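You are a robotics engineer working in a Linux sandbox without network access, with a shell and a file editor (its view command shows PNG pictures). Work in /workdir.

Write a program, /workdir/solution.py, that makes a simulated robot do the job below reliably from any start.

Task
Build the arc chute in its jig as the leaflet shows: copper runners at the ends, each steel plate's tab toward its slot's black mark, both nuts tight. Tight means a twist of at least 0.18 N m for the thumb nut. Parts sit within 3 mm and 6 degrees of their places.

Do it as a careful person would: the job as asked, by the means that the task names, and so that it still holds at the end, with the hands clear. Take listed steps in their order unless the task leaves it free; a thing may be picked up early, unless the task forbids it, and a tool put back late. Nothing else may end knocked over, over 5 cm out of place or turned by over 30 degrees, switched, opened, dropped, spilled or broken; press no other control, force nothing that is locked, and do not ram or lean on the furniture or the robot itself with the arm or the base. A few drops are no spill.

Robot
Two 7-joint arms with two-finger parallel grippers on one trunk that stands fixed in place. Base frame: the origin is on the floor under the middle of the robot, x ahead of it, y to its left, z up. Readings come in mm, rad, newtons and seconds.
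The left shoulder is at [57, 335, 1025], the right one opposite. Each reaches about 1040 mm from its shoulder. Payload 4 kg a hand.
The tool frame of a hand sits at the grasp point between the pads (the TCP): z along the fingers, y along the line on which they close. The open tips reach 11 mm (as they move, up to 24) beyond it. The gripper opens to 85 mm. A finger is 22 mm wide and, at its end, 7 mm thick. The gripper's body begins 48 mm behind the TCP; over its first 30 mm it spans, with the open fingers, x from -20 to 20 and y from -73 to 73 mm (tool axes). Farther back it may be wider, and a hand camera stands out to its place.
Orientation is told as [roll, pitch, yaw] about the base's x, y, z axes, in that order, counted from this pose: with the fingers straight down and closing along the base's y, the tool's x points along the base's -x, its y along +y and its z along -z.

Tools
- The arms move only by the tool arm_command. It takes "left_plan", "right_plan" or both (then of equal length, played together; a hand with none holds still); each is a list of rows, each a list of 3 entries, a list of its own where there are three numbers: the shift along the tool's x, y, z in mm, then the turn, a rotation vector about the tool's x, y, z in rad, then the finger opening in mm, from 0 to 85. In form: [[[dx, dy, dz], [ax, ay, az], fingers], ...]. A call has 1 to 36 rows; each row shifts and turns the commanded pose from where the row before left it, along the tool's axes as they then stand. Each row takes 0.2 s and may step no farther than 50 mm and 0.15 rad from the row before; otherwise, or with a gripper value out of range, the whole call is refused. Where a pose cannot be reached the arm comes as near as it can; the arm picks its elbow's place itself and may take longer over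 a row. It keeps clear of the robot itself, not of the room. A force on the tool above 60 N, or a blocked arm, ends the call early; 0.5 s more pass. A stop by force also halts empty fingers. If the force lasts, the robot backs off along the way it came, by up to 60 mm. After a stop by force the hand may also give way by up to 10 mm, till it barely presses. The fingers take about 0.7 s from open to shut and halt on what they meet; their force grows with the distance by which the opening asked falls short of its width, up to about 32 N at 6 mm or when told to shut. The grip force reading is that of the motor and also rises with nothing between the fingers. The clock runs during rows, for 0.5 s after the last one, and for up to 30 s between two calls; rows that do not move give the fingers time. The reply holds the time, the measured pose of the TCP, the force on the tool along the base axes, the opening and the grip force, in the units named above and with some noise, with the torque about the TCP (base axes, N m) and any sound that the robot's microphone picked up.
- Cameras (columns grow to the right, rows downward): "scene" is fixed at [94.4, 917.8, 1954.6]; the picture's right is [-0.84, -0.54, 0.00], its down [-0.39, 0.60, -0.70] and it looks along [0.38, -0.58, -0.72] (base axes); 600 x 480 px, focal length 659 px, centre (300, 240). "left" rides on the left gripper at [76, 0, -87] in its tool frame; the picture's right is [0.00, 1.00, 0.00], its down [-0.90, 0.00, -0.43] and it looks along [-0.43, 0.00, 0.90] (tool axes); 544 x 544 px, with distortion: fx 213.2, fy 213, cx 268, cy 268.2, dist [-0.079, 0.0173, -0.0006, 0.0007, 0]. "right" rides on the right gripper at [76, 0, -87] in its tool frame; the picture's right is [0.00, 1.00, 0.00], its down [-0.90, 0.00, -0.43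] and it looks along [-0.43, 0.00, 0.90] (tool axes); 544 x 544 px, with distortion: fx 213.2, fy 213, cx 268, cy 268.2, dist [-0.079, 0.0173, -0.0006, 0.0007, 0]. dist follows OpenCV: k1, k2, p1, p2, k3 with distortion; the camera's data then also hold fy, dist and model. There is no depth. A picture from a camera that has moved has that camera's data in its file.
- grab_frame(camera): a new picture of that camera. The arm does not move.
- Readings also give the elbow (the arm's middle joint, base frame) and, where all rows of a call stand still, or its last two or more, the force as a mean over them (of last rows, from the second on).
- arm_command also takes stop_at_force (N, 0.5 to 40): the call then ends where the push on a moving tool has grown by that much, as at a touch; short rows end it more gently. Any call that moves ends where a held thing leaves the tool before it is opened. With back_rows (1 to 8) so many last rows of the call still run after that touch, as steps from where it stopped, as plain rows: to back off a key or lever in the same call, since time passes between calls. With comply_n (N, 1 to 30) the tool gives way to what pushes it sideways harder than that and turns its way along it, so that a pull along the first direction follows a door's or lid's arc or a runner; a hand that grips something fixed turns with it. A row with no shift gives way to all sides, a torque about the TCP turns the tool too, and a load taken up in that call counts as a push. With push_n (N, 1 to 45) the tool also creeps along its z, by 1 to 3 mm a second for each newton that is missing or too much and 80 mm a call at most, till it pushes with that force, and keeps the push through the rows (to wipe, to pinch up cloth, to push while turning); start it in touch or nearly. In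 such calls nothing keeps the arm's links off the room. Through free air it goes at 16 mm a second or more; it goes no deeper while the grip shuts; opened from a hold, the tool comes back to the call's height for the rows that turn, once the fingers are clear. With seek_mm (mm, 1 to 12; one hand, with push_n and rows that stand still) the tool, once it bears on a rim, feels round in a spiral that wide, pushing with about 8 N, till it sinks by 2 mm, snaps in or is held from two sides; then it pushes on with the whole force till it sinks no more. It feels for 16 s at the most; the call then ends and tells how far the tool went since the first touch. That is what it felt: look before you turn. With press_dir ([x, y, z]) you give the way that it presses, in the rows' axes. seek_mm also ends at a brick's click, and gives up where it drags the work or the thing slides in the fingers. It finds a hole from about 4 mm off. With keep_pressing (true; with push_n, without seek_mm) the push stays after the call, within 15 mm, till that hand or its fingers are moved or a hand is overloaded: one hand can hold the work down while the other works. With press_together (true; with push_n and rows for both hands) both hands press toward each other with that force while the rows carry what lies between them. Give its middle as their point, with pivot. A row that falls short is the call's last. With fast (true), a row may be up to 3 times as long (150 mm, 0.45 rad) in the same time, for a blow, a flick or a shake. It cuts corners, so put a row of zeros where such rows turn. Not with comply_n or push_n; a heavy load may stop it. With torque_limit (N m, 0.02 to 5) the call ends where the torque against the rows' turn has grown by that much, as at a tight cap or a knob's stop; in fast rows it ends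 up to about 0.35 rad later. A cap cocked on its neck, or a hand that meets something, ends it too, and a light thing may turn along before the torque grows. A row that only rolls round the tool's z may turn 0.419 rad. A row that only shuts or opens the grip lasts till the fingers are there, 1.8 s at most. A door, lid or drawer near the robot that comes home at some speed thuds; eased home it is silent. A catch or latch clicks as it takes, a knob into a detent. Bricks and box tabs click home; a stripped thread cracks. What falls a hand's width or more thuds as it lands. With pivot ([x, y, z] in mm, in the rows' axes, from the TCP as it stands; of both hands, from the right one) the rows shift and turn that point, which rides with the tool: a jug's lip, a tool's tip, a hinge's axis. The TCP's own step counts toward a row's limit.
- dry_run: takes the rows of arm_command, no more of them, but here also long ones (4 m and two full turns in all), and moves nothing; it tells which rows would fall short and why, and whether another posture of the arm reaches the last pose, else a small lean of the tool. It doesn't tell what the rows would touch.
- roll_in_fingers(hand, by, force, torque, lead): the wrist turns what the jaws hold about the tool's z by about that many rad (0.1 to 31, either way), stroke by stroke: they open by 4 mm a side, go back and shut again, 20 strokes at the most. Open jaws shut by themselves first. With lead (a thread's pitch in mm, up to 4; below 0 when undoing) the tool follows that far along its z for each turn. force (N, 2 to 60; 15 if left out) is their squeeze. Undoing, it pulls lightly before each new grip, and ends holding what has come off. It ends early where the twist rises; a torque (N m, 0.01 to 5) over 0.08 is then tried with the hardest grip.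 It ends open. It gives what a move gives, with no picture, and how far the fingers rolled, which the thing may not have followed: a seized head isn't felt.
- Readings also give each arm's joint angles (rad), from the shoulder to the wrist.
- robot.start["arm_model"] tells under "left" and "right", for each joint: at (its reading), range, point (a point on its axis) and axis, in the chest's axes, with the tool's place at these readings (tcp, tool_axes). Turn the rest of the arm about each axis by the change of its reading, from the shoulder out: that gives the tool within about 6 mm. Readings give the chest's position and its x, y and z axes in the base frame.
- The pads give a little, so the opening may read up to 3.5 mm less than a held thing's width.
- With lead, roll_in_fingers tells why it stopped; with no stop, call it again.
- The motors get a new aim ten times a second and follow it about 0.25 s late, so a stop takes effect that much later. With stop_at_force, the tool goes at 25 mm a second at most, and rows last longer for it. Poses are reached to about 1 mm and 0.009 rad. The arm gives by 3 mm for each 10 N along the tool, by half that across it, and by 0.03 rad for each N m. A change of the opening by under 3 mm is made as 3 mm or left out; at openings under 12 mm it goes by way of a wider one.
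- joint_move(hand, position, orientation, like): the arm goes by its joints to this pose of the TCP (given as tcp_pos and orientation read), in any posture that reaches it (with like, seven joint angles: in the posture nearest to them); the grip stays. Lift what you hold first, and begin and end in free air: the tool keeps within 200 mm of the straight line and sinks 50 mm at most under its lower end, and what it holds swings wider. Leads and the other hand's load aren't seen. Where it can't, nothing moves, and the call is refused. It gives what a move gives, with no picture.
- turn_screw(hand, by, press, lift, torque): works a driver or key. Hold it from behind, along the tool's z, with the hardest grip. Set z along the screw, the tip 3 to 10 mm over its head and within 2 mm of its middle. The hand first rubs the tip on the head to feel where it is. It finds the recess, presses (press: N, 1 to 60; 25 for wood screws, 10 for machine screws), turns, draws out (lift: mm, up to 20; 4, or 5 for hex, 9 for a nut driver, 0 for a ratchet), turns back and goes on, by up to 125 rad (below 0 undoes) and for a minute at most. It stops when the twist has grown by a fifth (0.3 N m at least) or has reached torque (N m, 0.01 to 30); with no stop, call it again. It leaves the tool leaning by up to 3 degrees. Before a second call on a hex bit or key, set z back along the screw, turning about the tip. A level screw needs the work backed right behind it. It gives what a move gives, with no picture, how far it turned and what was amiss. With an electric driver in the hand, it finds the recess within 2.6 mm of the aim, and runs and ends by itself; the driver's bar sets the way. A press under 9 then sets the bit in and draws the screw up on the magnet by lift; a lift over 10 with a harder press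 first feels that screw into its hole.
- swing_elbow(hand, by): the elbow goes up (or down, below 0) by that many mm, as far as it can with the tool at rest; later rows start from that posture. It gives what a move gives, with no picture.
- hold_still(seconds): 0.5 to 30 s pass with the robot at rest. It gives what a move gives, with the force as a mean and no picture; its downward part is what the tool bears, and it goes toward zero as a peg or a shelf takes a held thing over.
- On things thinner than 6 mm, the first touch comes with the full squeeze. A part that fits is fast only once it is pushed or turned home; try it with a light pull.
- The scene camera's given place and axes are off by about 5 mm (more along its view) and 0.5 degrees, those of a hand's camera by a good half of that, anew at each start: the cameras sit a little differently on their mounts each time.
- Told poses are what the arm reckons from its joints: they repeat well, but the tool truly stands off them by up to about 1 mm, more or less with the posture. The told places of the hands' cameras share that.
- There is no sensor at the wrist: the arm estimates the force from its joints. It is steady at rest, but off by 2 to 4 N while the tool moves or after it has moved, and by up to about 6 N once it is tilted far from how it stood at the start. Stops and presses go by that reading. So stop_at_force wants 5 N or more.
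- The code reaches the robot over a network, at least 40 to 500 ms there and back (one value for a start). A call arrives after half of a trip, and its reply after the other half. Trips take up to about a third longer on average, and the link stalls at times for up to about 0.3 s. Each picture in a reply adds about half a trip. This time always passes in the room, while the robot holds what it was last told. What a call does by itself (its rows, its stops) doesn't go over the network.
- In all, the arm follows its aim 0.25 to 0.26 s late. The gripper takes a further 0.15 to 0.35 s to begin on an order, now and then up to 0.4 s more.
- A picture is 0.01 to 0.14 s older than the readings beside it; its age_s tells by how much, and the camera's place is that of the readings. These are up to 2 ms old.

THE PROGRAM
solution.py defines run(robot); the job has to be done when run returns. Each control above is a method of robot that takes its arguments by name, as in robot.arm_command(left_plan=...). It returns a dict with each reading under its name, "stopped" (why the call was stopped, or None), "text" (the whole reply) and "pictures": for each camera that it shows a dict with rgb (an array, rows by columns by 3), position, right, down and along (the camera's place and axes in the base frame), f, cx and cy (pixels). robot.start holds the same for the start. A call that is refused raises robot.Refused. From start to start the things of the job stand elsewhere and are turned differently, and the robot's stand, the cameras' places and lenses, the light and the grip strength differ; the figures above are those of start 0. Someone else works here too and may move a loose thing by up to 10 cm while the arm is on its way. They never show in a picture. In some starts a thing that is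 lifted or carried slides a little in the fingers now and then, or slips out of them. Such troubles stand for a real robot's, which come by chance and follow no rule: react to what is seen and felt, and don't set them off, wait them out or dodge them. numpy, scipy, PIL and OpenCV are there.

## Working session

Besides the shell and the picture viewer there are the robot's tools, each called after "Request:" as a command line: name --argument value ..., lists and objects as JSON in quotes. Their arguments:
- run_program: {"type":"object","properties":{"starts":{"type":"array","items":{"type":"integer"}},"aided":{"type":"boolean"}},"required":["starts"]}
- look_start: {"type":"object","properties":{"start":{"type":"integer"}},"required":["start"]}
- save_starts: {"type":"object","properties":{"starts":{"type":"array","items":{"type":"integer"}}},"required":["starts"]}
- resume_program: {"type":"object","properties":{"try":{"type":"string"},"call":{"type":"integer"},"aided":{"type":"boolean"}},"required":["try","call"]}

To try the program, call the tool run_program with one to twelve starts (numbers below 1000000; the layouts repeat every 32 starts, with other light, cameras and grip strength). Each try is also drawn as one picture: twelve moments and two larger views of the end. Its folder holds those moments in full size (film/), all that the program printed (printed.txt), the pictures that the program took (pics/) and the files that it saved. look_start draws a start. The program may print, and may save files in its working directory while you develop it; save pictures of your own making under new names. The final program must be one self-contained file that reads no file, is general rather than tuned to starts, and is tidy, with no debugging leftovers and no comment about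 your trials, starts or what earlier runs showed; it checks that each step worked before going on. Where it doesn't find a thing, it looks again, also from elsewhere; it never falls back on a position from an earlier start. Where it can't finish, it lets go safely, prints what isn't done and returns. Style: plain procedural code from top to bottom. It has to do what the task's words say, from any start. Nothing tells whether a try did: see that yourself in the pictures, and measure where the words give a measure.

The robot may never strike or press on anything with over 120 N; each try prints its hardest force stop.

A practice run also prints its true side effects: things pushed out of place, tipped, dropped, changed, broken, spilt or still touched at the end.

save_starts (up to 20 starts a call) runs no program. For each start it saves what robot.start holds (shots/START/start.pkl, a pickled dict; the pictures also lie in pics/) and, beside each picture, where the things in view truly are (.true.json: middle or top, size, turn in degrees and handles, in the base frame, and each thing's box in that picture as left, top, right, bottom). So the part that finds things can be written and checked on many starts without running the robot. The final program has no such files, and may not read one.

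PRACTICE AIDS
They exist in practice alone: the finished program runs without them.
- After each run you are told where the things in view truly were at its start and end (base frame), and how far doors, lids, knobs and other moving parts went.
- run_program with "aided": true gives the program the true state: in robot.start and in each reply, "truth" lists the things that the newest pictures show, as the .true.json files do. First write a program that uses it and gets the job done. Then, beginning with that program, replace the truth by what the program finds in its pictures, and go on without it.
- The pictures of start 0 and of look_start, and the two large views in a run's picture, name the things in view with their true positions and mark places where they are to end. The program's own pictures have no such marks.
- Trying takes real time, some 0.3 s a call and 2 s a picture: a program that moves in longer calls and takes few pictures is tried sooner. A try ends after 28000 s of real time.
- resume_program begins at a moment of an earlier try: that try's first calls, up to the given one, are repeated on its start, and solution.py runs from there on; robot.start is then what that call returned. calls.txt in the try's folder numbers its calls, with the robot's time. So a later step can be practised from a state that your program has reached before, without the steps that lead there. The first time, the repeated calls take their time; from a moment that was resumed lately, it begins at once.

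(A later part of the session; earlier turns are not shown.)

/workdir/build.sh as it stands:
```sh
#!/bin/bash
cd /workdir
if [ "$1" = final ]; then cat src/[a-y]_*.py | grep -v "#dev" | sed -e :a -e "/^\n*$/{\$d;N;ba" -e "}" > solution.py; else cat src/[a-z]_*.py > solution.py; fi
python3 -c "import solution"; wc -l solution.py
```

```bash
cd /workdir; cat src/g_lost.py src/h_recover.py src/y_run.py src/z_dev.py
```

```text
# ---------------------------------------------------------------- finding a fallen plate

PLATE_MIDDLE = np.array([0, 0, 39.0])
# How a fallen plate may rest: the mean and the spread of its roll and of its turn in its own plane.
RESTS = ((90, 4, 0, 180), (90, 30, 0, 180), (0, 5, 90, 8), (0, 3, 0, 3), (0, 25, 0, 180))


def shine(view, tab, bright):
    """A picture with two more layers: where lit steel shows (copper for a runner), and where no bright box does."""
    rgb = view["rgb"]
    if tab:
        metal = (1.8 * rgb.min(axis=2) - 0.8 * rgb.max(axis=2) - 65) / 60
    else:
        metal = (rgb[..., 0] - 1.5 * abs(rgb[..., 1:] - rgb[..., :1] * [0.6, 0.36]).sum(axis=2) - 40) / 90
    free = np.ones(metal.shape, np.uint8)
    for frame, size in bright:
        spots = np.array(list(itertools.product(np.linspace(-0.5, 0.5, 7), repeat=3))) + [0, 0, 0.5]
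        spots = placed(inv(eye(view)) @ frame, spots * size)
        spots = spots[spots[:, 2] > 0.4 * norm(spots, axis=1)]
        if len(spots) > 2:
            cv2.fillConvexPoly(free, cv2.convexHull(np.rint(pixels(view, spots)).astype(np.int32)), 0)
    return dict(view, rgb=np.dstack([rgb, np.clip(metal, 0, 1), cv2.erode(free, np.ones((5, 5)))]))


def metal_at(views, points):
    """The share of the views in which these points look like lit metal."""
    shown, counted = 0, 0.5
    for view in views:
        local = placed(inv(eye(view)), points)
        metal, free = np.moveaxis(sampled(view["rgb"][..., 3:], pixels(view, local)), -1, 0)
        free = free * in_sight(view, local)
        shown, counted = shown + metal * free, counted + free
    return shown / counted


def likeness(turns, middles, tab, metal, views):
    """How well plates at these poses match: a face that looks up is bright, or else the upper rims are."""
    rim, directions, _ = outline([plate_outline(tab)], step=7.0)
    axes = turns.as_matrix().transpose(0, 2, 1)
    points, outward = (rim - PLATE_MIDDLE) @ axes + middles[:, None], np.cross(directions, (0, -1, 0)) @ axes
    lying = abs(axes[:, None, 1, 2:]) > 0.55
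    inner = metal(points - 3 * outward * lying)
    outer = sum(metal(points + np.where(lying, 3.5 * outward, side * axes[:, None, 1])) for side in (4, -4)) / 2
    notch = (abs(rim[:, 0]) < 12.5) & (rim[:, 2] < 36)
    weight = np.where(lying[..., 0], 1, np.clip((outward[..., 2] - 0.55) / 0.3, 0, 1) * ~notch)
    score = (weight * (inner - outer)).sum(axis=1) / (weight.sum(axis=1) + 1.5)
    for view in views:
        step = colour_at(view, points + 1.2 * outward) - colour_at(view, points - 1.2 * outward)
        score += np.tanh(norm(step[..., :3], axis=2) / 40).mean(axis=1) / len(views)
    lowest = points[..., 2].min(axis=1) - BENCH
    return score - 0.002 * lowest + 0.05 * np.minimum(lowest, 0)


def climb(turns, middles, judge, steps, dice):
    """Improves these poses by random trials; each step gives the trials' size and how many poses go on."""
    for step, keep in steps:
        origin, trial = np.divmod(np.arange(len(middles) * 40), 40)
        scale = (step * dice.random(len(origin)) * (trial > 0))[:, None]
        turns = Rotation.from_rotvec(dice.normal(size=(len(origin), 3)) * scale / 25) * turns[origin]
        middles = middles[origin] + dice.normal(size=(len(origin), 3)) * scale
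        scores = judge(turns, middles).reshape(-1, 40)
        best = (np.arange(len(scores)) * 40 + scores.argmax(axis=1))[np.argsort(-scores.max(axis=1))[:keep]]
        turns, middles = turns[best], middles[best]
    return turns, middles, scores.max()


def locate_plate(views, tab, near):
    """The pose of a loose plate round a place, and how well it matches."""
    bright = [(plate @ pose(z=61), (46, 7, 2)) for plate, _ in plates]
    bright += [(plate @ pose(13 * kind, 0, 62), (16, 7, 17)) for plate, kind in plates]
    bright += boxes_of("jig", things["jig"][0])[:3]
    bright += [box for frame in things["leaflet"] for box in boxes_of("leaflet", frame)]
    views, dice = [shine(view, tab, bright) for view in views], np.random.default_rng(0)
    corner = np.array([max(near[0] - 190, 500), near[1] - 180, BENCH])
    cells = corner + 2 * np.moveaxis(np.indices((200, 180, 55)), 0, -1)
    volume = np.stack([metal_at(views, layer) for layer in cells])
    seeds = cells[volume >= min(0.6, volume.max())]
    volume = np.pad(volume, 1)

    def coarse(points):
        index = np.clip(np.rint((points - corner) / 2).astype(int) + 1, 0, np.array(volume.shape) - 1)
        return volume[index[..., 0], index[..., 1], index[..., 2]]

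    def rough(turns, middles):
        return likeness(turns, middles, tab, coarse, [])

    def exact(turns, middles):
        return likeness(turns, middles, tab, lambda points: metal_at(views, points), views)

    rim, found, count = outline([plate_outline(tab)], step=8.0)[0] - PLATE_MIDDLE, [], 40000
    for roll, roll_spread, spin, spin_spread in RESTS:
        angles = dice.normal([0, roll, spin], [360, roll_spread, spin_spread], (count, 3))
        turns = Rotation.from_euler("ZXY", angles * dice.choice([1, -1], (count, 1)), degrees=True)
        spots = rim @ turns.as_matrix().transpose(0, 2, 1)
        upper = np.argmax(dice.random(spots.shape[:2]) + spots[..., 2] / 30 * (roll == 0), axis=1)
        middles = dice.choice(seeds, count) - spots[np.arange(count), upper]
        middles[::2, 2] = BENCH + 2 - spots[::2, :, 2].min(axis=1)
        best = np.argsort(-rough(turns, middles))[:150]
        turns, middles = turns[best], middles[best]
        turns, middles, _ = climb(turns, middles, rough, [(6, 150), (5, 100), (4, 60), (3, 40), (2, 20)], dice)
        turns, middles, score = climb(turns, middles, exact, [(2, 20), (2, 12), (2, 8), (2, 5)] + [(1.2, 3)] * 8, dice)
        found.append((score, pose(*middles[0], *turns[0].as_euler("ZYX", degrees=True)) @ pose(*-PLATE_MIDDLE)))
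    LOG("located", [score for score, _ in found])  #dev
    score, plate = max(found, key=lambda entry: entry[0])
    plate = raised(plate, -abs(plate[2, 1]))
    middle = placed(plate, PLATE_MIDDLE)
    if abs(plate[2, 1]) > 0.993 and middle[2] < BENCH + 4.5:
        plate = pose(*middle[:2], BENCH + 1, heading(plate), 0, 90 * np.sign(plate[2, 1])) @ pose(*-PLATE_MIDDLE)
    return plate @ pose(yaw=180 * (tab == 0 and plate[0, 0] < 0)), score


# ---------------------------------------------------------------- picking up a fallen plate

# From where a hand looks at a place: how far ahead of it and aside, and the fingers' lean.
STANDPOINTS = ((-20, 140, 25), (30, 60, 30), (30, -30, 30), (-20, -140, 25), (-120, -70, 40), (-130, 40, 40))


def search_plate(robot, tab, near):
    """Looks at a place from several sides for a fallen plate. Returns its pose, or None."""
    hand = "left" if near[1] > 0 else "right"
    x, y = np.clip(near[0], 600, 760), np.clip(near[1], -520, 520)
    park(robot, OTHER[hand])
    views = []
    for ahead, aside, lean in STANDPOINTS:
        spot = leaning(x + ahead, y + aside * SIDE[hand], CARRY + 25, 0, lean)
        travel(robot, hand, drawn_in(hand, spot), lane=800, width=85, rest=1)
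        views.append(look(robot, hand))
    plate, score = locate_plate(views, tab, (x, y))
    LOG("found", plate @ pose(*PLATE_MIDDLE), score)  #dev
    return plate if score > 0.92 else None


def plate_grips(plate, tab):
    """Ways to pinch a loose plate: cost, tool pose at the tips, the plate's axis and point between them, its span."""
    edges = [(0, (0, 0, z), 44) for z in (28, 18, 10, 40, 52)] + [(2, (-18.5, 0, 31), 62)]
    faces = [(1, (x * side, 0, z), 2) for x, z in ((13, 53), (0, 52), (14, 36), (17, 10)) for side in (1, -1)]
    for (axis, middle, span), sense, swing in itertools.product(edges + faces, (1, -1), range(-56, 57, 8)):
        closing = sense * plate[:3, axis]
        if abs(closing[2]) > 0.75:
            continue
        down = closing * closing[2] - [0, 0, 1]
        along = Rotation.from_rotvec(closing * swing, degrees=True).apply(down / norm(down))
        frame = np.eye(4)
        frame[:3] = np.column_stack([np.cross(closing, along), closing, along, placed(plate, middle)])
        cost = 40 + 0.2 * abs(swing) + 0.2 * norm(middle - PLATE_MIDDLE)
        if axis == 1:
            if placed(inv(frame) @ plate, plate_outline(tab))[:, 2].min() > -32:
                yield cost, frame @ pose(z=10), axis, middle, span
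            continue
        slant = np.arccos(min(abs(along @ plate[:3, 1]), 1))
        # Slanted fingers meet the plate with one edge of their tips only.
        lead = 11 * (slant > 0.1)
        frame = frame @ pose(-lead * np.sign((frame[:3, 0] @ plate[:3, 1]) * (along @ plate[:3, 1])))
        middle = placed(inv(plate), frame[:3, 3]) * [1, 0, 1]
        direct = axis == 0 and middle[2] < 30 and slant < 0.45
        for overlap, extra in ((7, 0), (3.5, 4), (1, 8)):
            if slant < (0.9 if overlap > 1 else 0.5):
                depth = (overlap - (11 - lead) * np.sin(slant)) / np.cos(slant)
                yield cost - 35 * direct + extra + 20 * slant, frame @ pose(z=depth), axis, middle, span


def plan_pickup(plate, tab, margin):
    """The best of these ways that a hand can reach with this margin to all else; None if there is none."""
    best, least, boxes = None, np.inf, obstacles()
    for cost, tips, axis, middle, span in sorted(plate_grips(plate, tab), key=lambda way: way[0]):
        for hand, gap in itertools.product(SIDE, (7, 3.5)):
            width = min(span + 2 * gap, 85)
            hold = tips @ pose(z=-tip_reach(width))
            total = cost + (7 - gap) + norm(stretch(hand, hold)) / 100
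            back = hold @ pose(z=-45)
            way = [hold @ pose(z=-2.5), back, raised(hold, 30), raised(hold, LOW), raised(back, 40), raised(back, 90)]
            if total > least or not all(reachable(hand, frame) for frame in (hold, way[3], way[5])):
                continue
            outside = hand_points(width)
            floor = placed(way[0], outside)[:, 2] - BENCH + np.where(outside[:, 2] > 0, 5, -3)
            room = floor.min()
            for frame in way:
                room = min(room, clearance(placed(frame, outside), boxes)) if room > margin else room
            total += 6 * max(5 - room, 0)
            if room > margin and total < least:
                least, best = total, (hand, hold, width, axis, middle, span)
    LOG("pickup", least, best)  #dev
    return best


def hand_over(robot, hand, held, tab):
    """Passes a plate, held by its edges, to the other hand. Returns that hand and the plate's pose in it, or None."""
    other, side = OTHER[hand], SIDE[hand]
    meeting = [pose(610, housing[hand][1, 3], BENCH + LOW, 0, 0, 45 * side) @ pose(yaw=yaw) for yaw in (0, 180)]
    plate = min(meeting, key=lambda frame: (frame @ inv(held))[2, 2])
    travel(robot, hand, plate @ inv(held), CARRY - 30, 620)
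    plate = plate @ pose(yaw=180 * (tab == 0 and plate[0, 0] < 0))
    hold = plate @ pinch(pose(), tab, 180 * (plate[0, 0] < 0), 30)
    travel(robot, other, hold @ pose(z=-60), width=30)
    move(robot, other, hold, step=5, stop_at_force=12)
    if norm(tool(other)[:3, 3] - hold[:3, 3]) < 3:
        grip(robot, other, 0)
    holding[other] = opening[other] == 0 and 0.9 < reading[other + "_width"] < 4
    if not holding[other]:
        reach_for(robot, other, hold @ pose(z=-60), width=30)
        park(robot, other)
        return None
    held = squared(inv(tool(other)) @ plate, 1, (0, 0, 65))
    grip(robot, hand, 62)
    reach_for(robot, hand, aim[hand] @ pose(z=-70))
    park(robot, hand, *LOOKOUTS[0])
    reach_for(robot, other, pose(*plate[:2, 3], BENCH + LOW, 180 * (plate[0, 0] < 0)) @ inv(held))
    watch(robot, hand)
    return other, held


def lay_flat(robot, hand, held, tab, by_faces):
    """Lays the held plate on the barest place near the hand."""
    azimuth = np.clip(attitude(hand, aim[hand])[0] * SIDE[hand], -135, 90) * SIDE[hand]
    hold = leaning(0, 0, 0, azimuth, 0) @ pose(roll=20 * by_faces)
    corners = placed(hold @ held, plate_outline(tab))
    lowest = min(corners[:, 2].min(), placed(hold, hand_points(round(reading[hand + "_width"])))[:, 2].min())
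    hold = pose(*barest_place(hand) - [*corners[:, :2].mean(axis=0), lowest]) @ hold
    travel(robot, hand, raised(hold, 15), hold[2, 3] + LOW + 25, 650)
    move(robot, hand, raised(hold, 1), step=3, stop_at_force=6)
    grip(robot, hand, min(reading[hand + "_width"] + 25, 85))
    reach_for(robot, hand, raised(aim[hand], 70), step=15)


def make_room(robot, place):
    """Moves the loose part that crowds this place most to another; tells whether there was one."""
    parts = [(norm(np.maximum(abs(placed(inv(frame), place)[:2]) - np.array(SIZE[kind][:2]) / 2, 0)), kind, frame)
             for kind in (*SEAT, "nut") for frame in things[kind]]
    for gap, kind, frame in sorted(parts, key=lambda part: part[0]):
        grasped = gap < 70 and grasp(robot, kind, frame, 0, False)
        if grasped:
            hand, held, _ = grasped
            lay_down(robot, hand, kind, held, 0, place)
            return True
    return False


def pick_up(robot, plate, tab, plan):
    """Pinches a fallen plate and passes it on as hand_over does, or else lays it flat for a better grip."""
    hand, hold, width, axis, middle, span = plan
    park(robot, OTHER[hand])
    travel(robot, hand, hold @ pose(z=-45), width=width)
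    if move(robot, hand, hold @ pose(z=-8), step=5, stop_at_force=12):
        move(robot, hand, hold @ pose(z=3), step=1.5, stop_at_force=8)
    LOG("touched", inv(hold) @ tool(hand))  #dev
    # A hard squeeze would push the plate's edges out from between the very tips.
    seize(robot, hand, max(span - 4, 0))
    check_hold()
    held = squared(inv(tool(hand)) @ plate, axis, middle)
    reach_for(robot, hand, raised(aim[hand], 30), raised(aim[hand], LOW), step=10)
    fit_to_pass = axis == 0 and middle[2] < 30 and abs(held[0, 2]) > 0.9 and abs(reading[hand + "_width"] - span) < 2.5
    passed = fit_to_pass and hand_over(robot, hand, held, tab)
    if passed:
        return passed
    lay_flat(robot, hand, held, tab, axis == 1)
    raise Lost(hand)


def recover_plate(robot, tab, near):
    """Finds a fallen plate, round a place or farther off, and takes it up. Returns the hand and its pose in that."""
    misses = 0
    for _ in range(12):
        aside = (0, 0, 0, -220, 220, -440, 440)[misses % 7]
        survey(robot, LOOSE)
        plate = search_plate(robot, tab, (690, near[1] + aside) if aside else near)
        if plate is None:
            misses += 1
            if not aside:
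                make_room(robot, near)
            continue
        near, misses = placed(plate, PLATE_MIDDLE), 0
        if plate[2, 2] > 0.98 and abs(plate[0, 0]) > 0.95 and clearance(near[None], obstacles()) > 12:
            hand = "left" if near[1] > 0 else "right"
            watch(robot, OTHER[hand])
            return hand, take_plate(robot, hand, plate, tab)
        plan = plan_pickup(plate, tab, 4)
        if plan is None and make_room(robot, near):
            continue
        plan = plan or plan_pickup(plate, tab, 1)
        stubborn = sum(norm(near - place) < 12 for place in pinched) > 1
        if (plan is None or stubborn) and rake(robot, placed(plate, outline([plate_outline(tab)], step=7.0)[0])):
            continue
        if plan is None:
            raise Unfinished("a fallen plate lies where the fingers cannot get at it")
        pinched.append(near)
        return pick_up(robot, plate, tab, plan)
    raise Unfinished("a plate that had slipped from the fingers was not found")


def fit_plate(robot, hand, plate, place, mark):
    """Brings a plate from its rack into a slot, and picks it up again if it slips."""
    tab, near = abs(mark), None
    for _ in range(14):
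        try:
            if near is None:
                watch(robot, OTHER[hand])
                held = take_plate(robot, hand, plate, tab)
            else:
                hand, held = recover_plate(robot, tab, near)
            if held[0, 0] * mark < 0:
                held = turn_plate(robot, hand, held)
            insert_plate(robot, hand, held, place, mark)
        except Lost as lost:
            hand = lost.args[0]
            LOG("LOST", tool(hand))  #dev
        near = tool(hand)[:3, 3]
        at_slot = norm(near[:2] - seat_of(hand, place, mark)[:2, 3]) < 45
        for free in SIDE:
            if holding[free]:
                grip(robot, free, 6 if reading[free + "_width"] < 4 else 85)
        reach_for(robot, hand, raised(aim[hand], 32), step=15)
        if at_slot and seated(robot, hand, place, mark):
            plates.append((seat_of(hand, place, mark), tab))
            return
    raise Unfinished("a plate kept slipping from the fingers")


def fit_plates(robot, marks):
    """Puts in the runners, then the plates whose marks face the robot, then the others."""
    for mark, hands in ((0, ("right", "left")), (-1, ("left", "right")), (1, ("right", "left"))):
        places = [place for place, found in zip(SLOTS, marks) if found == mark]
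        for hand in hands:
            side, middle = SIDE[hand], housing[hand][1, 3]
            stock = [plate for plate, tab in plates if tab == abs(mark) and side * (plate[1, 3] - middle) > 130]
            for plate in sorted(stock, key=lambda plate: side * plate[1, 3])[:len(places)]:
                place = max(places, key=lambda place: side * place)
                places.remove(place)
                plates[:] = [entry for entry in plates if entry[0] is not plate]
                fit_plate(robot, hand, plate, place, mark)
        if places:
            raise Unfinished("there are too few plates in the racks")


# ---------------------------------------------------------------- the job

def study(robot, hand, wide):
    """Calibrates a hand's camera on the jig. Returns the slots' marks, the rack on that side and its plates."""
    side, jig, close = SIDE[hand], things["jig"][0], []
    for spot, width in (((-35, 0, 165, 0, 35), 85), ((-10, 20 * side, 165, -90 * side, 35), 85),
                        ((-25, 170 * side, 155, -90 * side, 57), 30)):
        travel(robot, hand, jig @ leaning(*spot), width=width, rest=1)
        close.append(look(robot, hand))
    housing[hand] = calibrate(close + [wide], jig)
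    rough = max(things["rack"], key=lambda frame: side * frame[1, 3])
    for aside in (150, 130, 170):
        travel(robot, hand, rough @ leaning(-30, aside * side, 165, 0, 30), width=85, rest=1)
        view = look(robot, hand)
        rack = refine(view, rack_edges(side), rough)
        stock = [] if rack is None else read_rack(view, rack)
        LOG("stock", hand, rack, housing[hand], [tab for _, tab in stock])  #dev
        if sorted(tab for _, tab in stock) == [0] + [1] * 6:
            return read_marks(close[1], housing[hand]), rack, stock
    raise Unfinished(f"the plates in the {hand} rack could not be made out")


def prepare(robot):
    """Finds the jig, the racks and their plates, and returns the slots' marks."""
    trouble = Unfinished("the jig and its racks were not found")
    for attempt in range(len(LOOKOUTS)):
        survey(robot, ("jig", "rack", *LOOSE), attempt)
        if not things["jig"] or len(things["rack"]) < 2:
            continue
        try:
            marks, racks, stocks = zip(*(study(robot, hand, wide) for hand, wide in zip(SIDE, surveyed)))
        except Unfinished as unclear:
            trouble = unclear
            continue
        if marks[0] == marks[1]:
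            things.update(rack=list(racks), jig=[housing["left"]])
            plates[:] = stocks[0] + stocks[1]
            return marks[0]
    raise trouble


def withdraw(robot):
    """Lays down what a hand may still hold, and takes both hands clear."""
    for hand in SIDE:
        try:
            if holding[hand] and reading[hand + "_width"] > opening[hand] + 0.9:
                put_down(robot, hand)
            holding[hand] = False
            park(robot, hand)
        except (Unfinished, Lost, robot.Refused):
            print(f"The {hand} hand could not be taken clear.")


def run(robot):
    reading.update(robot.start)
    for hand in SIDE:
        aim[hand], opening[hand], holding[hand] = tool(hand), 85, False
    steps = ["runners and plates", *SEAT, "nuts"]
    try:
        for hand in SIDE:
            unwind(robot, hand, *LOOKOUTS[0])
        fit_plates(robot, prepare(robot))
        for kind in SEAT:
            steps.pop(0)
            stack(robot, kind)
        steps.pop(0)
        for side in SIDE.values():
            start_nut(robot, STUD * side)
        loose = [hand for hand in SIDE if not fasten(robot, hand)]
        if loose:
            raise Unfinished(f"the {' and the '.join(loose)} nut could not be made tight")
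        print("The arc chute is built and both nuts are tight.")
    except (Unfinished, Lost, robot.Refused) as trouble:
        print(f"Stopped because {trouble}. Not done: {', '.join(steps)}.")
        LOG("UNFINISHED", trouble)  #dev
    withdraw(robot)




import pickle as _pk, traceback as _tb
_F = {}
def _fmt(a):
    if isinstance(a, np.ndarray) and a.shape == (4, 4):
        return "<%.1f %.1f %.1f | %.1f %.1f %.1f>" % (*a[:3, 3], *Rotation.from_matrix(a[:3, :3]).as_euler("ZYX", degrees=True))
    if isinstance(a, (float, np.floating)): return "%.2f" % a
    if isinstance(a, (list, tuple, np.ndarray)): return "[" + " ".join(_fmt(x) for x in a) + "]"
    return str(a)
def LOG(*a):
    if "f" in _F: print("#", *[_fmt(x) for x in a], file=_F["f"], flush=True)
    elif _F.get("echo"): print("#", *[_fmt(x) for x in a])
class _Rec:
    def __init__(s, robot): s.r = robot; s.start = robot.start; s.Refused = robot.Refused; s.n = 0; s.k = 0
    def __getattr__(s, name):
        def call(**k):
            fake = False
            if name == "arm_command" and _F.get("drop") is not None:
                key = "left_plan" if "left_plan" in k else "right_plan"; rows = k[key]
                if rows[-1][2] == 0 and _F.get("lo", 0) < reading[key[:-5] + "_width"] < _F.get("hi", 4) and "stop_at_force" not in k:
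                    for i, row in enumerate(rows):
                        _F["drop"] -= norm(row[0])
                        if _F["drop"] < 0:
                            rows = (rows + [[[0, 0, 0], [0, 0, 0], 0.0]] * 4)[:i + 4]
                            k[key] = rows[:i] + [[a, b, reading[key[:-5] + "_width"] + 4] for a, b, _ in rows[i:]] + [[[0, 0, 0], [0, 0, 0], 0.0]] * 3
                            _F["drop"] = None; LOG("SABOTAGE"); fake = True; break
            r = getattr(s.r, name)(**k); s.n += 1
            if fake: r["stopped"] = "the held thing left the tool (dev) " + key[:-5] + " hand"
            odd = {a: b for a, b in r.items() if not a.startswith(("left_", "right_", "chest", "taken", "stopped in", "the left tool", "the right tool", "left joints", "right joints")) and a not in ("stopped", "text", "clock", "pictures", "truth")}
            if odd: LOG("odd", str(odd)[:250])
            st = [f.name for f in _tb.extract_stack()[:-1]]; st = st[st.index("run") + 2:] if "run" in st else st
            st = ">".join(x for x in st if x not in ("move", "look", "<listcomp>"))
            if name == "grab_frame":
                h = k["camera"]; p = dict(r["pictures"][h]); p["rgb"] = cv2.imencode(".png", p["rgb"])[1]
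                _pk.dump(dict(pic=p, hand=h, truth=r.get("truth"), reading={a: b for a, b in reading.items() if a not in ("pictures", "truth", "arm_model")},
                              mount=dict(mount), gains=dict(gains), housing=dict(housing), where=st), open(f"p{s.k:03d}.pkl", "wb"))
                print(s.n, f"PIC p{s.k:03d}", h, st, file=_F["f"], flush=True); s.k += 1
            else:
                h = k.get("hand") or ("left" if "left_plan" in k else "right")
                if h + "_tcp_pos" in r and name != "hold_still":
                    o = np.degrees(r[h + "_orientation"]); T = pose(*r[h + "_tcp_pos"], o[2], o[1], o[0]) @ pose(pitch=180)
                    print(s.n, "t%.0f" % r["clock"], h[0], st, _fmt(T), "w", r[h + "_width"], "F", r[h + "_ft_force"], "Tz", r[h + "_wrist_torque"][2], "J" + ",".join("%.1f" % q for q in r[h + "_joint angles"]), r.get("heard") or "", "STOP " + r["stopped"][:90] if r["stopped"] else "", file=_F["f"], flush=True)
            return r
        return call
_run = run
def run(robot):
    _F["f"] = open("log.txt", "w")
    try: _run(_Rec(robot))
    except Exception: print(_tb.format_exc()[-100:]); LOG(_tb.format_exc())
```

```bash
cd /workdir; cat src/f_stack.py; cat dev.py state.py dig.sh; cat tests/sab.py
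```

```text
# ---------------------------------------------------------------- hood, filter and grille

SEAT = {"hood": 53.0, "filter": 92.0, "grille": 100.0}  # heights of the seated parts' undersides
NUT_SEAT = 112.0


def clasp(kind, part, azimuth, lean):
    """The tool pose that holds a level part across its width, the pads ending above its underside."""
    tip, angle = tip_reach(SIZE[kind][1]), np.radians(lean)
    height = {"hood": 21, "filter": 1, "grille": 1}.get(kind, 2) + tip * np.cos(angle) + 11 * np.sin(angle)
    return pose(*part[:3, 3], azimuth) @ leaning((6 - tip) * np.sin(angle), 0, height, 0, lean)


def over_studs(hand, kind, along):
    """Where this hand holds a part before it lowers it; along is the part's place along the housing."""
    spot = housing[hand] @ pose(0, along, CARRY - BENCH, -90 * SIDE[hand])
    if kind != "nut":
        return spot
    return pose(*spot[:3, 3], np.degrees(np.arctan2(spot[1, 3] - 335 * SIDE[hand], spot[0, 3] - 57)))


def plan_grip(kind, part, along):
    """The best way to grip a part, and whether it can go from there straight to its place; None if there is none."""
    if kind == "nut":
        ways = itertools.product(SIDE, range(-180, 180, 10), range(20, 56, 5), [0], [0])
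    else:
        offsets = (0, 25, -25, 50, -50, 75, -75) if kind in SEAT else [0]
        ways = itertools.product(SIDE, (0, 180), range(20, 56, 5), (0, 10, -10, 20, -20), offsets)
    best, least, boxes = None, np.inf, obstacles(part)
    for hand, turn, lean, skew, offset in ways:
        hold = clasp(kind, part @ pose(offset), heading(part) + turn + skew, lean)
        target = over_studs(hand, kind, along)
        direct = skew == offset == 0 and lean < 50 and reachable(hand, clasp(kind, target, heading(target), lean))
        cost = 0.3 * (abs(lean - 34) + abs(offset)) + abs(skew) + 30 * (not direct) + norm(stretch(hand, hold)) / 100
        if cost > least or not reachable(hand, hold) or not reachable(hand, raised(hold, CARRY - BENCH)):
            continue
        span = SIZE[kind][1] / np.cos(np.radians(skew)) + 22 * np.tan(np.radians(abs(skew)))
        for margin in (11, 7, 4):
            width = min(span + 2 * margin, 85)
            room = min(clearance(placed(raised(hold, up), hand_points(width)), boxes) for up in (0, 20, 50, 100))
            total = cost + 0.3 * (11 - margin) + 5 * max(7 - room, 0)
            if room > 0 and total < least:
                least, best = total, (hand, pose(offset, yaw=turn), skew, lean, width, direct)
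    LOG("plan", kind, part, least, best)  #dev
    return best


def carry_part(robot, hand, kind, held, place):
    """Takes the held part to above a place on the bench, no higher than the things on the way demand."""
    body, boxes = np.vstack([hand_points(SIZE[kind][1]), placed(held, hull(kind))]), obstacles()
    for height in (30, 65, 100, CARRY - BENCH):
        target = raised(place, height) @ inv(held)
        way = route(hand, target, target[2, 3], 650)
        passed = [between(*leg, share) for leg in zip(way, way[1:]) for share in (0.25, 0.5, 0.75, 1)]
        if all(clearance(placed(frame, body), boxes) > 4 for frame in passed):
            break
    LOG("carry", kind, height)  #dev
    travel(robot, hand, target, target[2, 3], 650)


def set_down(robot, hand, kind, held, place):
    """Carries the held part to a place on the bench and opens the fingers a little."""
    carry_part(robot, hand, kind, held, place)
    reach_for(robot, hand, raised(place, 25) @ inv(held))
    move(robot, hand, raised(place, -2) @ inv(held), step=3, stop_at_force=8)
    check_hold()
    grip(robot, hand, SIZE[kind][1] + 8)


def lay_down(robot, hand, kind, held, along, avoid=None):
    """Lays the held part on the bare bench, away from a place to avoid, where it can be gripped well."""
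    length, width, _ = SIZE[kind]
    footprint = [(x, y, 0) for x in np.linspace(-length, length, 9) / 2 for y in (-width / 2, 0, width / 2)]
    places = [pose(x, y, BENCH, yaw * SIDE[hand])
              for x in range(540, 800, 20) for y in range(-560, 561, 20) for yaw in (-90, -60, -30, 0)]
    marks = np.array([placed(place, footprint) for place in places])
    free = bare_bench(marks).min(axis=1) > 20
    if avoid is not None:
        free &= norm(marks[..., :2] - avoid[:2], axis=2).min(axis=1) > 110
    for place in sorted(itertools.compress(places, free), key=lambda place: abs(place[1, 3] - housing[hand][1, 3])):
        hold = place @ inv(held)
        if reachable(hand, raised(hold, CARRY - BENCH)) and clearance(placed(hold, hand_points(85)), obstacles()) > 8:
            plan = plan_grip(kind, place, along)
            if plan and plan[-1]:
                set_down(robot, hand, kind, held, place)
                reach_for(robot, hand, raised(aim[hand], 60))
                return
    put_down(robot, hand)


def grasp(robot, kind, rough, along, exact):
    """Grips a part and lifts it a little; if exact, only where a close look bears out its rough pose.

    Returns the hand, the part's pose in it, and whether it is held fit for its place; None if it failed.
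    """
    plan, aloft = plan_grip(kind, rough, along), rough[2, 3] > BENCH
    if plan is None:
        if not aloft:
            rake(robot, placed(rough, hull(kind)), rough)
        return None
    hand, handle, skew, lean, width, direct = plan
    hold = clasp(kind, rough @ handle, heading(rough @ handle) + skew, lean)
    park(robot, OTHER[hand])
    travel(robot, hand, raised(hold, 115), width=85, rest=1)
    part = refine(look(robot, hand), edges_of(kind), rough)
    if part is None:
        if exact or aloft:
            return None
        part, direct = rough, False
    hold = part @ inv(rough) @ hold
    reach_for(robot, hand, raised(hold, 45), width=width, step=20)
    direct &= move(robot, hand, hold, step=5, stop_at_force=10)
    seize(robot, hand)
    if abs(reading[hand + "_width"] + 1 - SIZE[kind][1]) > 3.5:
        grip(robot, hand, width)
        return None
    # The pads turn the part square with them; its x axis is counted the way that the fingers lean.
    part = part @ handle @ pose(yaw=skew) @ pose(-handle[0, 3] * handle[0, 0])
    gripped = refine(look(robot, hand), edges_of(kind), part)
    LOG("gripped", gripped is not None and inv(part) @ gripped)  #dev
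    direct &= gripped is not None and norm(gripped[:3, 3] - part[:3, 3]) < 2.5
    held, things[kind] = inv(tool(hand)) @ part, [frame for frame in things.get(kind, []) if frame is not rough]
    reach_for(robot, hand, raised(aim[hand], CARRY - part[2, 3] if aloft else 30), step=10)
    return hand, held, direct and not aloft


def on_top(kind, along):
    """Where the survey shows this kind of part on what is built so far, apart from the nut on the other stud."""
    other = placed(housing["left"], (0, -along, 0))
    found = find(surveyed, kind, 2, SEAT.get(kind, NUT_SEAT))
    return [frame for frame in found if kind != "nut" or norm(frame[:2, 3] - other[:2]) > 15]


def take(robot, kind, along):
    """Picks up a part, first moving it if it lies awkwardly. Returns the hand and the part's pose in it."""
    for attempt in range(10):
        survey(robot, LOOSE, max(attempt - 1, 0))
        for rough in sorted(things[kind], key=lambda frame: -along * frame[1, 3]) or on_top(kind, along):
            if kind == "nut" and rough[2, 3] == BENCH and right_nut(robot, rough, along):
                break
            grasped = grasp(robot, kind, rough, along, attempt < 3)
            if grasped:
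                hand, held, direct = grasped
                if direct:
                    return hand, held
                lay_down(robot, hand, kind, held, along)
                break
    raise Unfinished(f"the {kind} could not be found or picked up")


def thread(robot, hand, kind, held, along):
    """Feeds the held part on to the studs. Returns its pose in the hand."""
    spot = over_studs(hand, kind, along)
    give = (1, 1, 1.6, 0.01, 0.01, 0.01) if kind == "nut" else (0.3, 0.6, 3, 0.3, 2, 0.3)
    carry_part(robot, hand, kind, held, pose(-45 - SIZE[kind][1], 0, BENCH - CARRY) @ spot)
    travel(robot, hand, spot @ inv(held), (spot @ inv(held))[2, 3], rest=1)
    for miss in (0, 1.5, -1.5, 1.5j, -1.5j):
        held = measure_held(look(robot, hand), hand, held, edges_of(kind), give)
        above = spot @ pose(miss.real, miss.imag)
        above = above @ pose(*_F.get("miss", (0, 0)))  #dev
        reach_for(robot, hand, raised(above, -4) @ inv(held), raised(above, -9) @ inv(held), step=4)
        move(robot, hand, raised(above, -26) @ inv(held), step=1.5, stop_at_force=6)
        check_hold()
        LOG("entered", kind, miss, tool(hand) @ held)  #dev
        if (tool(hand) @ held)[2, 3] > BENCH + STUD_TIP - 5:
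            move(robot, hand, rest=3, push_n=10, seek_mm=4, press_dir=(-tool(hand)[2, :3]).tolist())
            check_hold()
            LOG("NOTE sought", kind, tool(hand) @ held, (reading["stopped"] or "")[28:70])  #dev
        if (tool(hand) @ held)[2, 3] < BENCH + STUD_TIP - 5:
            return held
        reach_for(robot, hand, spot @ inv(held), step=10, rest=1)
    put_down(robot, hand)
    raise Lost(hand)


def bring(robot, kind, along):
    """Fetches a part and lets it go on the studs. Returns the hand, or None if the part slipped on the way there."""
    try:
        hand, held = take(robot, kind, along)
        held = thread(robot, hand, kind, held, along)
        if kind in SEAT:
            drop = (tool(hand) @ held)[2, 3] - BENCH - SEAT[kind]
            move(robot, hand, raised(aim[hand], 0.5 - drop), step=4, stop_at_force=12)
            LOG("down", kind, tool(hand) @ held)  #dev
    except Lost as lost:
        hand = lost.args[0]
        LOG("LOST", kind, tool(hand))  #dev
    arrived = norm(tool(hand)[:2, 3] - over_studs(hand, kind, along)[:2, 3]) < 40
    grip(robot, hand, SIZE[kind][1] + 14)
    reach_for(robot, hand, raised(aim[hand], 50), step=20, rest=1)
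    return hand if arrived else None


def stack(robot, kind):
    """Sets the hood, the filter or the grille on the studs and presses it home."""
    _, width, height = SIZE[kind]
    for _ in range(6):
        hand = bring(robot, kind, 0)
        if hand is None:
            continue
        seat = housing[hand] @ pose(z=SEAT[kind], yaw=90)
        top = placed(seat, (0, 0, height))
        proud = press(robot, hand, top, -90 * SIDE[hand], 35, width - 8, STUD_TIP + 6 - SEAT[kind])
        survey(robot, ())
        if -4.5 < proud < 3 and all(norm(part[:2, 3] - seat[:2, 3]) < 10 for part in on_top(kind, 0)):
            stacked.append((seat, SIZE[kind]))
            return
    raise Unfinished(f"the {kind} could not be seated")


# ---------------------------------------------------------------- thumb nuts

def nut_outline(view, rough):
    """A nut's pose, from the brass that shows round a place, and whether it stands on its rim, the hole along x."""
    x, y = np.mgrid[-32:33, -32:33]
    cells = placed(rough, np.dstack([x, y, np.full(x.shape, 15)]))
    brass = cells[kinds(colour_at(view, cells))["nut"]][:, :2]
    if len(brass) < 200:
        return None, False
    spreads, axes = np.linalg.eigh(np.cov(brass.T))
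    LOG("outline", len(brass), spreads)  #dev
    return pose(*brass.mean(axis=0), BENCH, heading(axes)), spreads[1] > 1.5 * spreads[0]


def tipping(hand, on_rim):
    """Tool poses, counted from a nut's place, that grip it, swing it over by a quarter turn and set it down again."""
    before, after, shift = (13.5, 8, -3) if on_rim else (8, 13.5, 4.5)
    swing = [(before, 52), *((20, lean) for lean in np.linspace(52, -38, 10)), (after - 1, -38)]
    tips = pose(shift, 0, 2.5 - tip_reach(27))
    return [leaning(0, 0, height, -90 * SIDE[hand], lean) @ tips for height, lean in swing]


def right_nut(robot, rough, along):
    """Looks and feels whether a nut lies on its rim or upside down, and if so turns it over. Tells whether it did."""
    plan = plan_grip("nut", rough, along)
    if plan is None:
        return False
    hand, azimuth, lean = plan[0], heading(rough @ plan[1]), plan[3]
    park(robot, OTHER[hand])
    travel(robot, hand, raised(clasp("nut", rough, azimuth, lean), 115), width=85, rest=1)
    nut, on_rim = nut_outline(look(robot, hand), rough)
    if nut is None:
        return False
    # Half-open tips meet an upright nut's top, but pass the boss of one that lies upside down.
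    if not on_rim and press(robot, hand, placed(nut, (0, 0, SIZE["nut"][2])), azimuth, lean, 20) > -2.7:
        return False
    LOG("NOTE right", nut, on_rim)  #dev
    kind = "nut on rim" if on_rim else "nut"
    things["nut"] = [frame for frame in things["nut"] if frame is not rough]
    grasped = grasp(robot, kind, nut, along, False)
    if not grasped:
        return True
    hand, held, _ = grasped
    spot = turning_spot(hand, tipping(hand, True) + tipping(hand, False))
    set_down(robot, hand, kind, held, spot @ pose(yaw=-90 * SIDE[hand]))
    for quarter in ([True] if on_rim else [False, True]):
        first, *swing, last = (spot @ hold for hold in tipping(hand, quarter))
        reach_for(robot, hand, raised(aim[hand], 3), *(swing[::-1] if aim[hand][2, 0] < 0 else []), first, step=5)
        seize(robot, hand)
        reach_for(robot, hand, *swing, step=5)
        move(robot, hand, last, step=1.5, stop_at_force=8)
        check_hold()
        grip(robot, hand, 34)
    reach_for(robot, hand, raised(aim[hand], 50), step=15)
    return True


def start_nut(robot, along):
    """Sets a nut on the stud at this place along the housing."""
    for _ in range(6):
        hand = bring(robot, "nut", along)
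        if hand:
            nut = housing[hand] @ pose(0, along, NUT_SEAT + 5)
            if refine(look(robot, hand), edges_of("nut"), nut, (8, 4, 2)) is not None:
                return
    raise Unfinished("a nut could not be set on its stud")


def stroke(robot, hand, nut, lean, limit):
    """Grips the nut and turns it by a third of a turn, or until the twist reaches the limit. Returns the angle."""
    turns = heading(nut) + np.linspace(60, -60, 17)
    holds = [clasp("nut", nut, turn, lean) for turn in turns]
    back = [hold for hold, turn in zip(holds[1:], turns[1:]) if turn > heading(tool(hand))]
    # The stroke is begun with open fingers, so that the joints' friction is not taken for twist.
    move(robot, hand, *back[::-1], clasp("nut", nut, turns[0] + 5, lean), holds[0], width=38, step=6)
    grip(robot, hand, 0)
    if reading[hand + "_width"] < 23:
        raise Lost(hand)
    move(robot, hand, *holds[1:], torque_limit=limit)
    LOG("stroke", turns[0] - heading(tool(hand)), limit, nut[2, 3], reading[hand + "_width"])  #dev
    return turns[0] - heading(tool(hand))


def tighten(robot, hand):
    """Runs the nut on this hand's side down to the grille and beyond, and tells whether it then withstands a twist."""
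    seat = raised(over_studs(hand, "nut", STUD * SIDE[hand]), BENCH + NUT_SEAT - CARRY)
    turns = heading(seat) + np.linspace(60, -60, 5)
    lean = next(lean for lean in range(20, 60, 3)
                if all(reachable(hand, clasp("nut", raised(seat, 30), turn, lean)) for turn in turns))
    height = 6.0  # the thread's pitch is 1 mm
    for _ in range(6):
        last, firm = height < 1.5, 0
        travel(robot, hand, clasp("nut", raised(seat, 40), turns[0], lean), width=38)
        while firm < 3 and height > -0.7 * last:
            turned = stroke(robot, hand, raised(seat, max(height, 0) + 1), lean, 0.45)
            height, firm = height - turned / 360, (firm + 1) * (turned < 50)
        tight = last and stroke(robot, hand, raised(seat, 1), lean, 0.22) < 100
        grip(robot, hand, 38)
        reach_for(robot, hand, raised(aim[hand], 45), step=20)
        if tight:
            return True
        height = max(press(robot, hand, placed(seat, (0, 0, SIZE["nut"][2])), heading(seat), 30, 1), 0)
    return False


def fasten(robot, hand):
    """Tightens the nut on this hand's side, setting it on again if it has come off. Tells whether it is tight."""
    for _ in range(3):
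        park(robot, OTHER[hand])
        park(robot, hand, *LOOKOUTS[0])
        try:
            return tighten(robot, hand)
        except Lost:
            grip(robot, hand, 38)
            start_nut(robot, STUD * SIDE[hand])
    return False


import glob,types,sys
import data
from data import *
def load():
    m=types.ModuleType('sol');exec(compile(''.join(open(f).read() for f in sorted(glob.glob('/workdir/src/[a-z]_*.py'))),'sol','exec'),m.__dict__);return m
S=load()
np.set_printoptions(precision=2,suppress=True,linewidth=200)
def view(d,h=None):
    h=h or list(d['pictures'])[0]
    S.reading.update({k:v for k,v in d.items() if k!='pictures'});return S.as_view(h,d['pictures'][h])
def views(s):
    S.mount.clear();S.gains.clear()
    return {h:{n:view(raw(s,h,n),h) for n in('s','r','j0','j1','w')} for h in('left','right')}
def draw(v,frame,edges,sc=3,crop=None,col=(255,0,255),im=None):
    import cv2
    at=S.pixels(v,S.placed(frame,edges[0]))
    if im is None: im=cv2.resize(np.clip(v['rgb'],0,255).astype(np.uint8),None,fx=sc,fy=sc,interpolation=cv2.INTER_CUBIC)
    for a,ok in zip(at,S.in_sight(v,S.placed(frame,edges[0]))): cv2.circle(im,tuple(int(round((c+.5)*sc-.5)) for c in a),1,col if ok else (255,255,0),-1)
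    if crop:
        c=at.mean(0);x,y=[int(np.clip(k-crop/2,0,544-crop)*sc) for k in c];im=im[y:y+crop*sc,x:x+crop*sc]
    return im
def sheet(ims,cols,out='v/a.png'):
    from PIL import Image
    h=max(i.shape[0] for i in ims);w=max(i.shape[1] for i in ims);W=np.zeros((h*-(-len(ims)//cols),w*cols,3),np.uint8)
    for k,i in enumerate(ims): W[k//cols*h:k//cols*h+i.shape[0],k%cols*w:k%cols*w+i.shape[1]]=i
    Image.fromarray(W).save(out)

def rec(run,k):
    import cv2
    d=pickle.load(open(f'/workdir/runs/{run}/p{k:03d}.pkl','rb'));d['pic']['rgb']=cv2.imdecode(d['pic']['rgb'],1)
    for n in('reading','mount','gains','housing'): getattr(S,n).clear();getattr(S,n).update(d[n])
    v=S.as_view(d['hand'],d['pic']);v['truth']=d['truth'];v['where']=d['where'];return v
def img(v): return np.clip(v['rgb'],0,255).astype(np.uint8)
S._F['echo']=1
import sys,pickle,numpy as np
d=pickle.load(open(f'/workdir/runs/{sys.argv[1]}/p{int(sys.argv[2]):03d}.pkl','rb'))
print("def restore(robot):\n    reading.update(robot.start)")
for n in('mount','gains','housing'):
    for h,v in d[n].items(): print(f"    {n}['{h}'] = np.array({np.round(np.array(v,float),6).tolist()})")
print("    for h in SIDE: aim[h], opening[h], holding[h] = tool(h), (0 if reading[h+'_finger_force'] > 15 else min(85, round(reading[h+'_width']))), reading[h+'_finger_force'] > 15")
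print("    things['jig'] = [housing['left']]")
python3 rep.py $1 | grep -v " slid \|SABOTAGE\|'thud'\|rake <" | cut -c1-130 | awk '/pickup/{ if ($3=="inf") printf " NOPLAN"; else printf " p%s/%s", $(NF)+0, int($3); next} /found/&&!/UNFIN/{printf " %s:F(%s,%s,%s p%s r%s s%s)", $1,substr($3,2),$4,$5,$8,$9,$10; next} /NOTE rake/{printf " RAKE"; next} /LOST/{printf " L%s", ($3 ~ /^</ ? "" : $3); next} /^==/{print ""; print; next} {print ""; printf "%s", $0}'; echo
_fit = fit_plate
_rng = []
def fit_plate(robot, hand, plate, place, mark):
    if not _rng: _rng.append(np.random.default_rng(int(robot.start["pictures"]["scene"]["rgb"].sum()) + SEED))
    r = _rng[0]
    _F["drop"] = None if r.random() > CHANCE else r.uniform(25, 130) if r.random() < 0.7 else r.uniform(100, 380)
    _fit(robot, hand, plate, place, mark)
    _F["drop"] = None
def start_nut(robot, along): pass
def fasten(robot, hand): return True
SEED, CHANCE = 0, 0.4
```

```bash
cd /workdir; ./build.sh final; grep -n "LOG\|_F\b\|#dev\|open(" solution.py; awk 'length>120' solution.py | wc -l; cp solution.py v/final_v6.py; cat rep.py
```

```text
1506 solution.py
0
import sys,glob,re,pickle
for d in sorted(glob.glob(f'/workdir/runs/{sys.argv[1]}_start*'),key=lambda d:int(d.split('start')[1])):
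    L=open(d+'/log.txt').read().split('\n');out=[];last='0 t0';press=[];strokes=[];grips=[]
    for l in L:
        if re.match(r'\d+ t\d',l): last=l
        n=last.split()[0]
        short=lambda l:re.sub(r' F \[.*?STOP.*?\): ',' STOP ',l).replace('fit_plates>fit_plate>','').replace('>reach_for','')[:135]
        if 'STOP' in l and not re.search(r'(turn_plate|thread|press|pick_up|recover_plate|lay_flat|set_down|right_nut) <.*force on|torque grew|it sank|left the tool|\(dev\)',l): out.append(short(l))
        m=re.match(r'# measure \[.*?\] \S+ \[(.*?)\] (\S+)',l)
        if m and (max(abs(float(x)) for x in m.group(1).split())>3 or float(m.group(2))<.6): out.append(f'{n} slid [{m.group(1)}] {m.group(2)}')
        if re.match(r'# (UNFIN|Traceback|NOTE|LOST|odd|found|SABO)|\w+Error',l): out.append(n+' '+l[2:230])
        if l.startswith('# stand') and abs(float(l.split()[-1][:-1]))>2: out.append(n+' '+l)
        if l.startswith('# plan') and ('False' in l or 'None' in l): out.append(n+' '+l[2:150])
        if l.startswith('# pickup'): out.append(n+' '+l[2:150])
        if l.startswith('# refine') and (float(l.split()[-1])<.55): out.append(n+' '+l)
        if l.startswith('# pressed'): press.append('%.1f'%float(l.split()[-1])+('' if 'True' in l else '!'))
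        if l.startswith('# stroke'): strokes.append('.' if float(l.split()[2])>110 else '%d'%(float(l.split()[2])/10))
        if l.startswith('# gripped'): grips.append(' '.join(l.split()[2:4])[1:])
    print('==',d.split('/')[-1],*last.split()[:2])
    if 's' in sys.argv[2:]: print('   press',*press,'| strokes',''.join(strokes),'| grips',', '.join(grips))
    odd=[o.split()[0] for o in out if 'out of reach' in o and ' odd ' in o]
    if odd: print('   short at',*odd[:12])
    for o in out:
        if not('out of reach' in o and ' odd ' in o): print('  ',re.sub(r'(\d)\.\d\b',r'\1',o) if 'slid' not in o else o)
```

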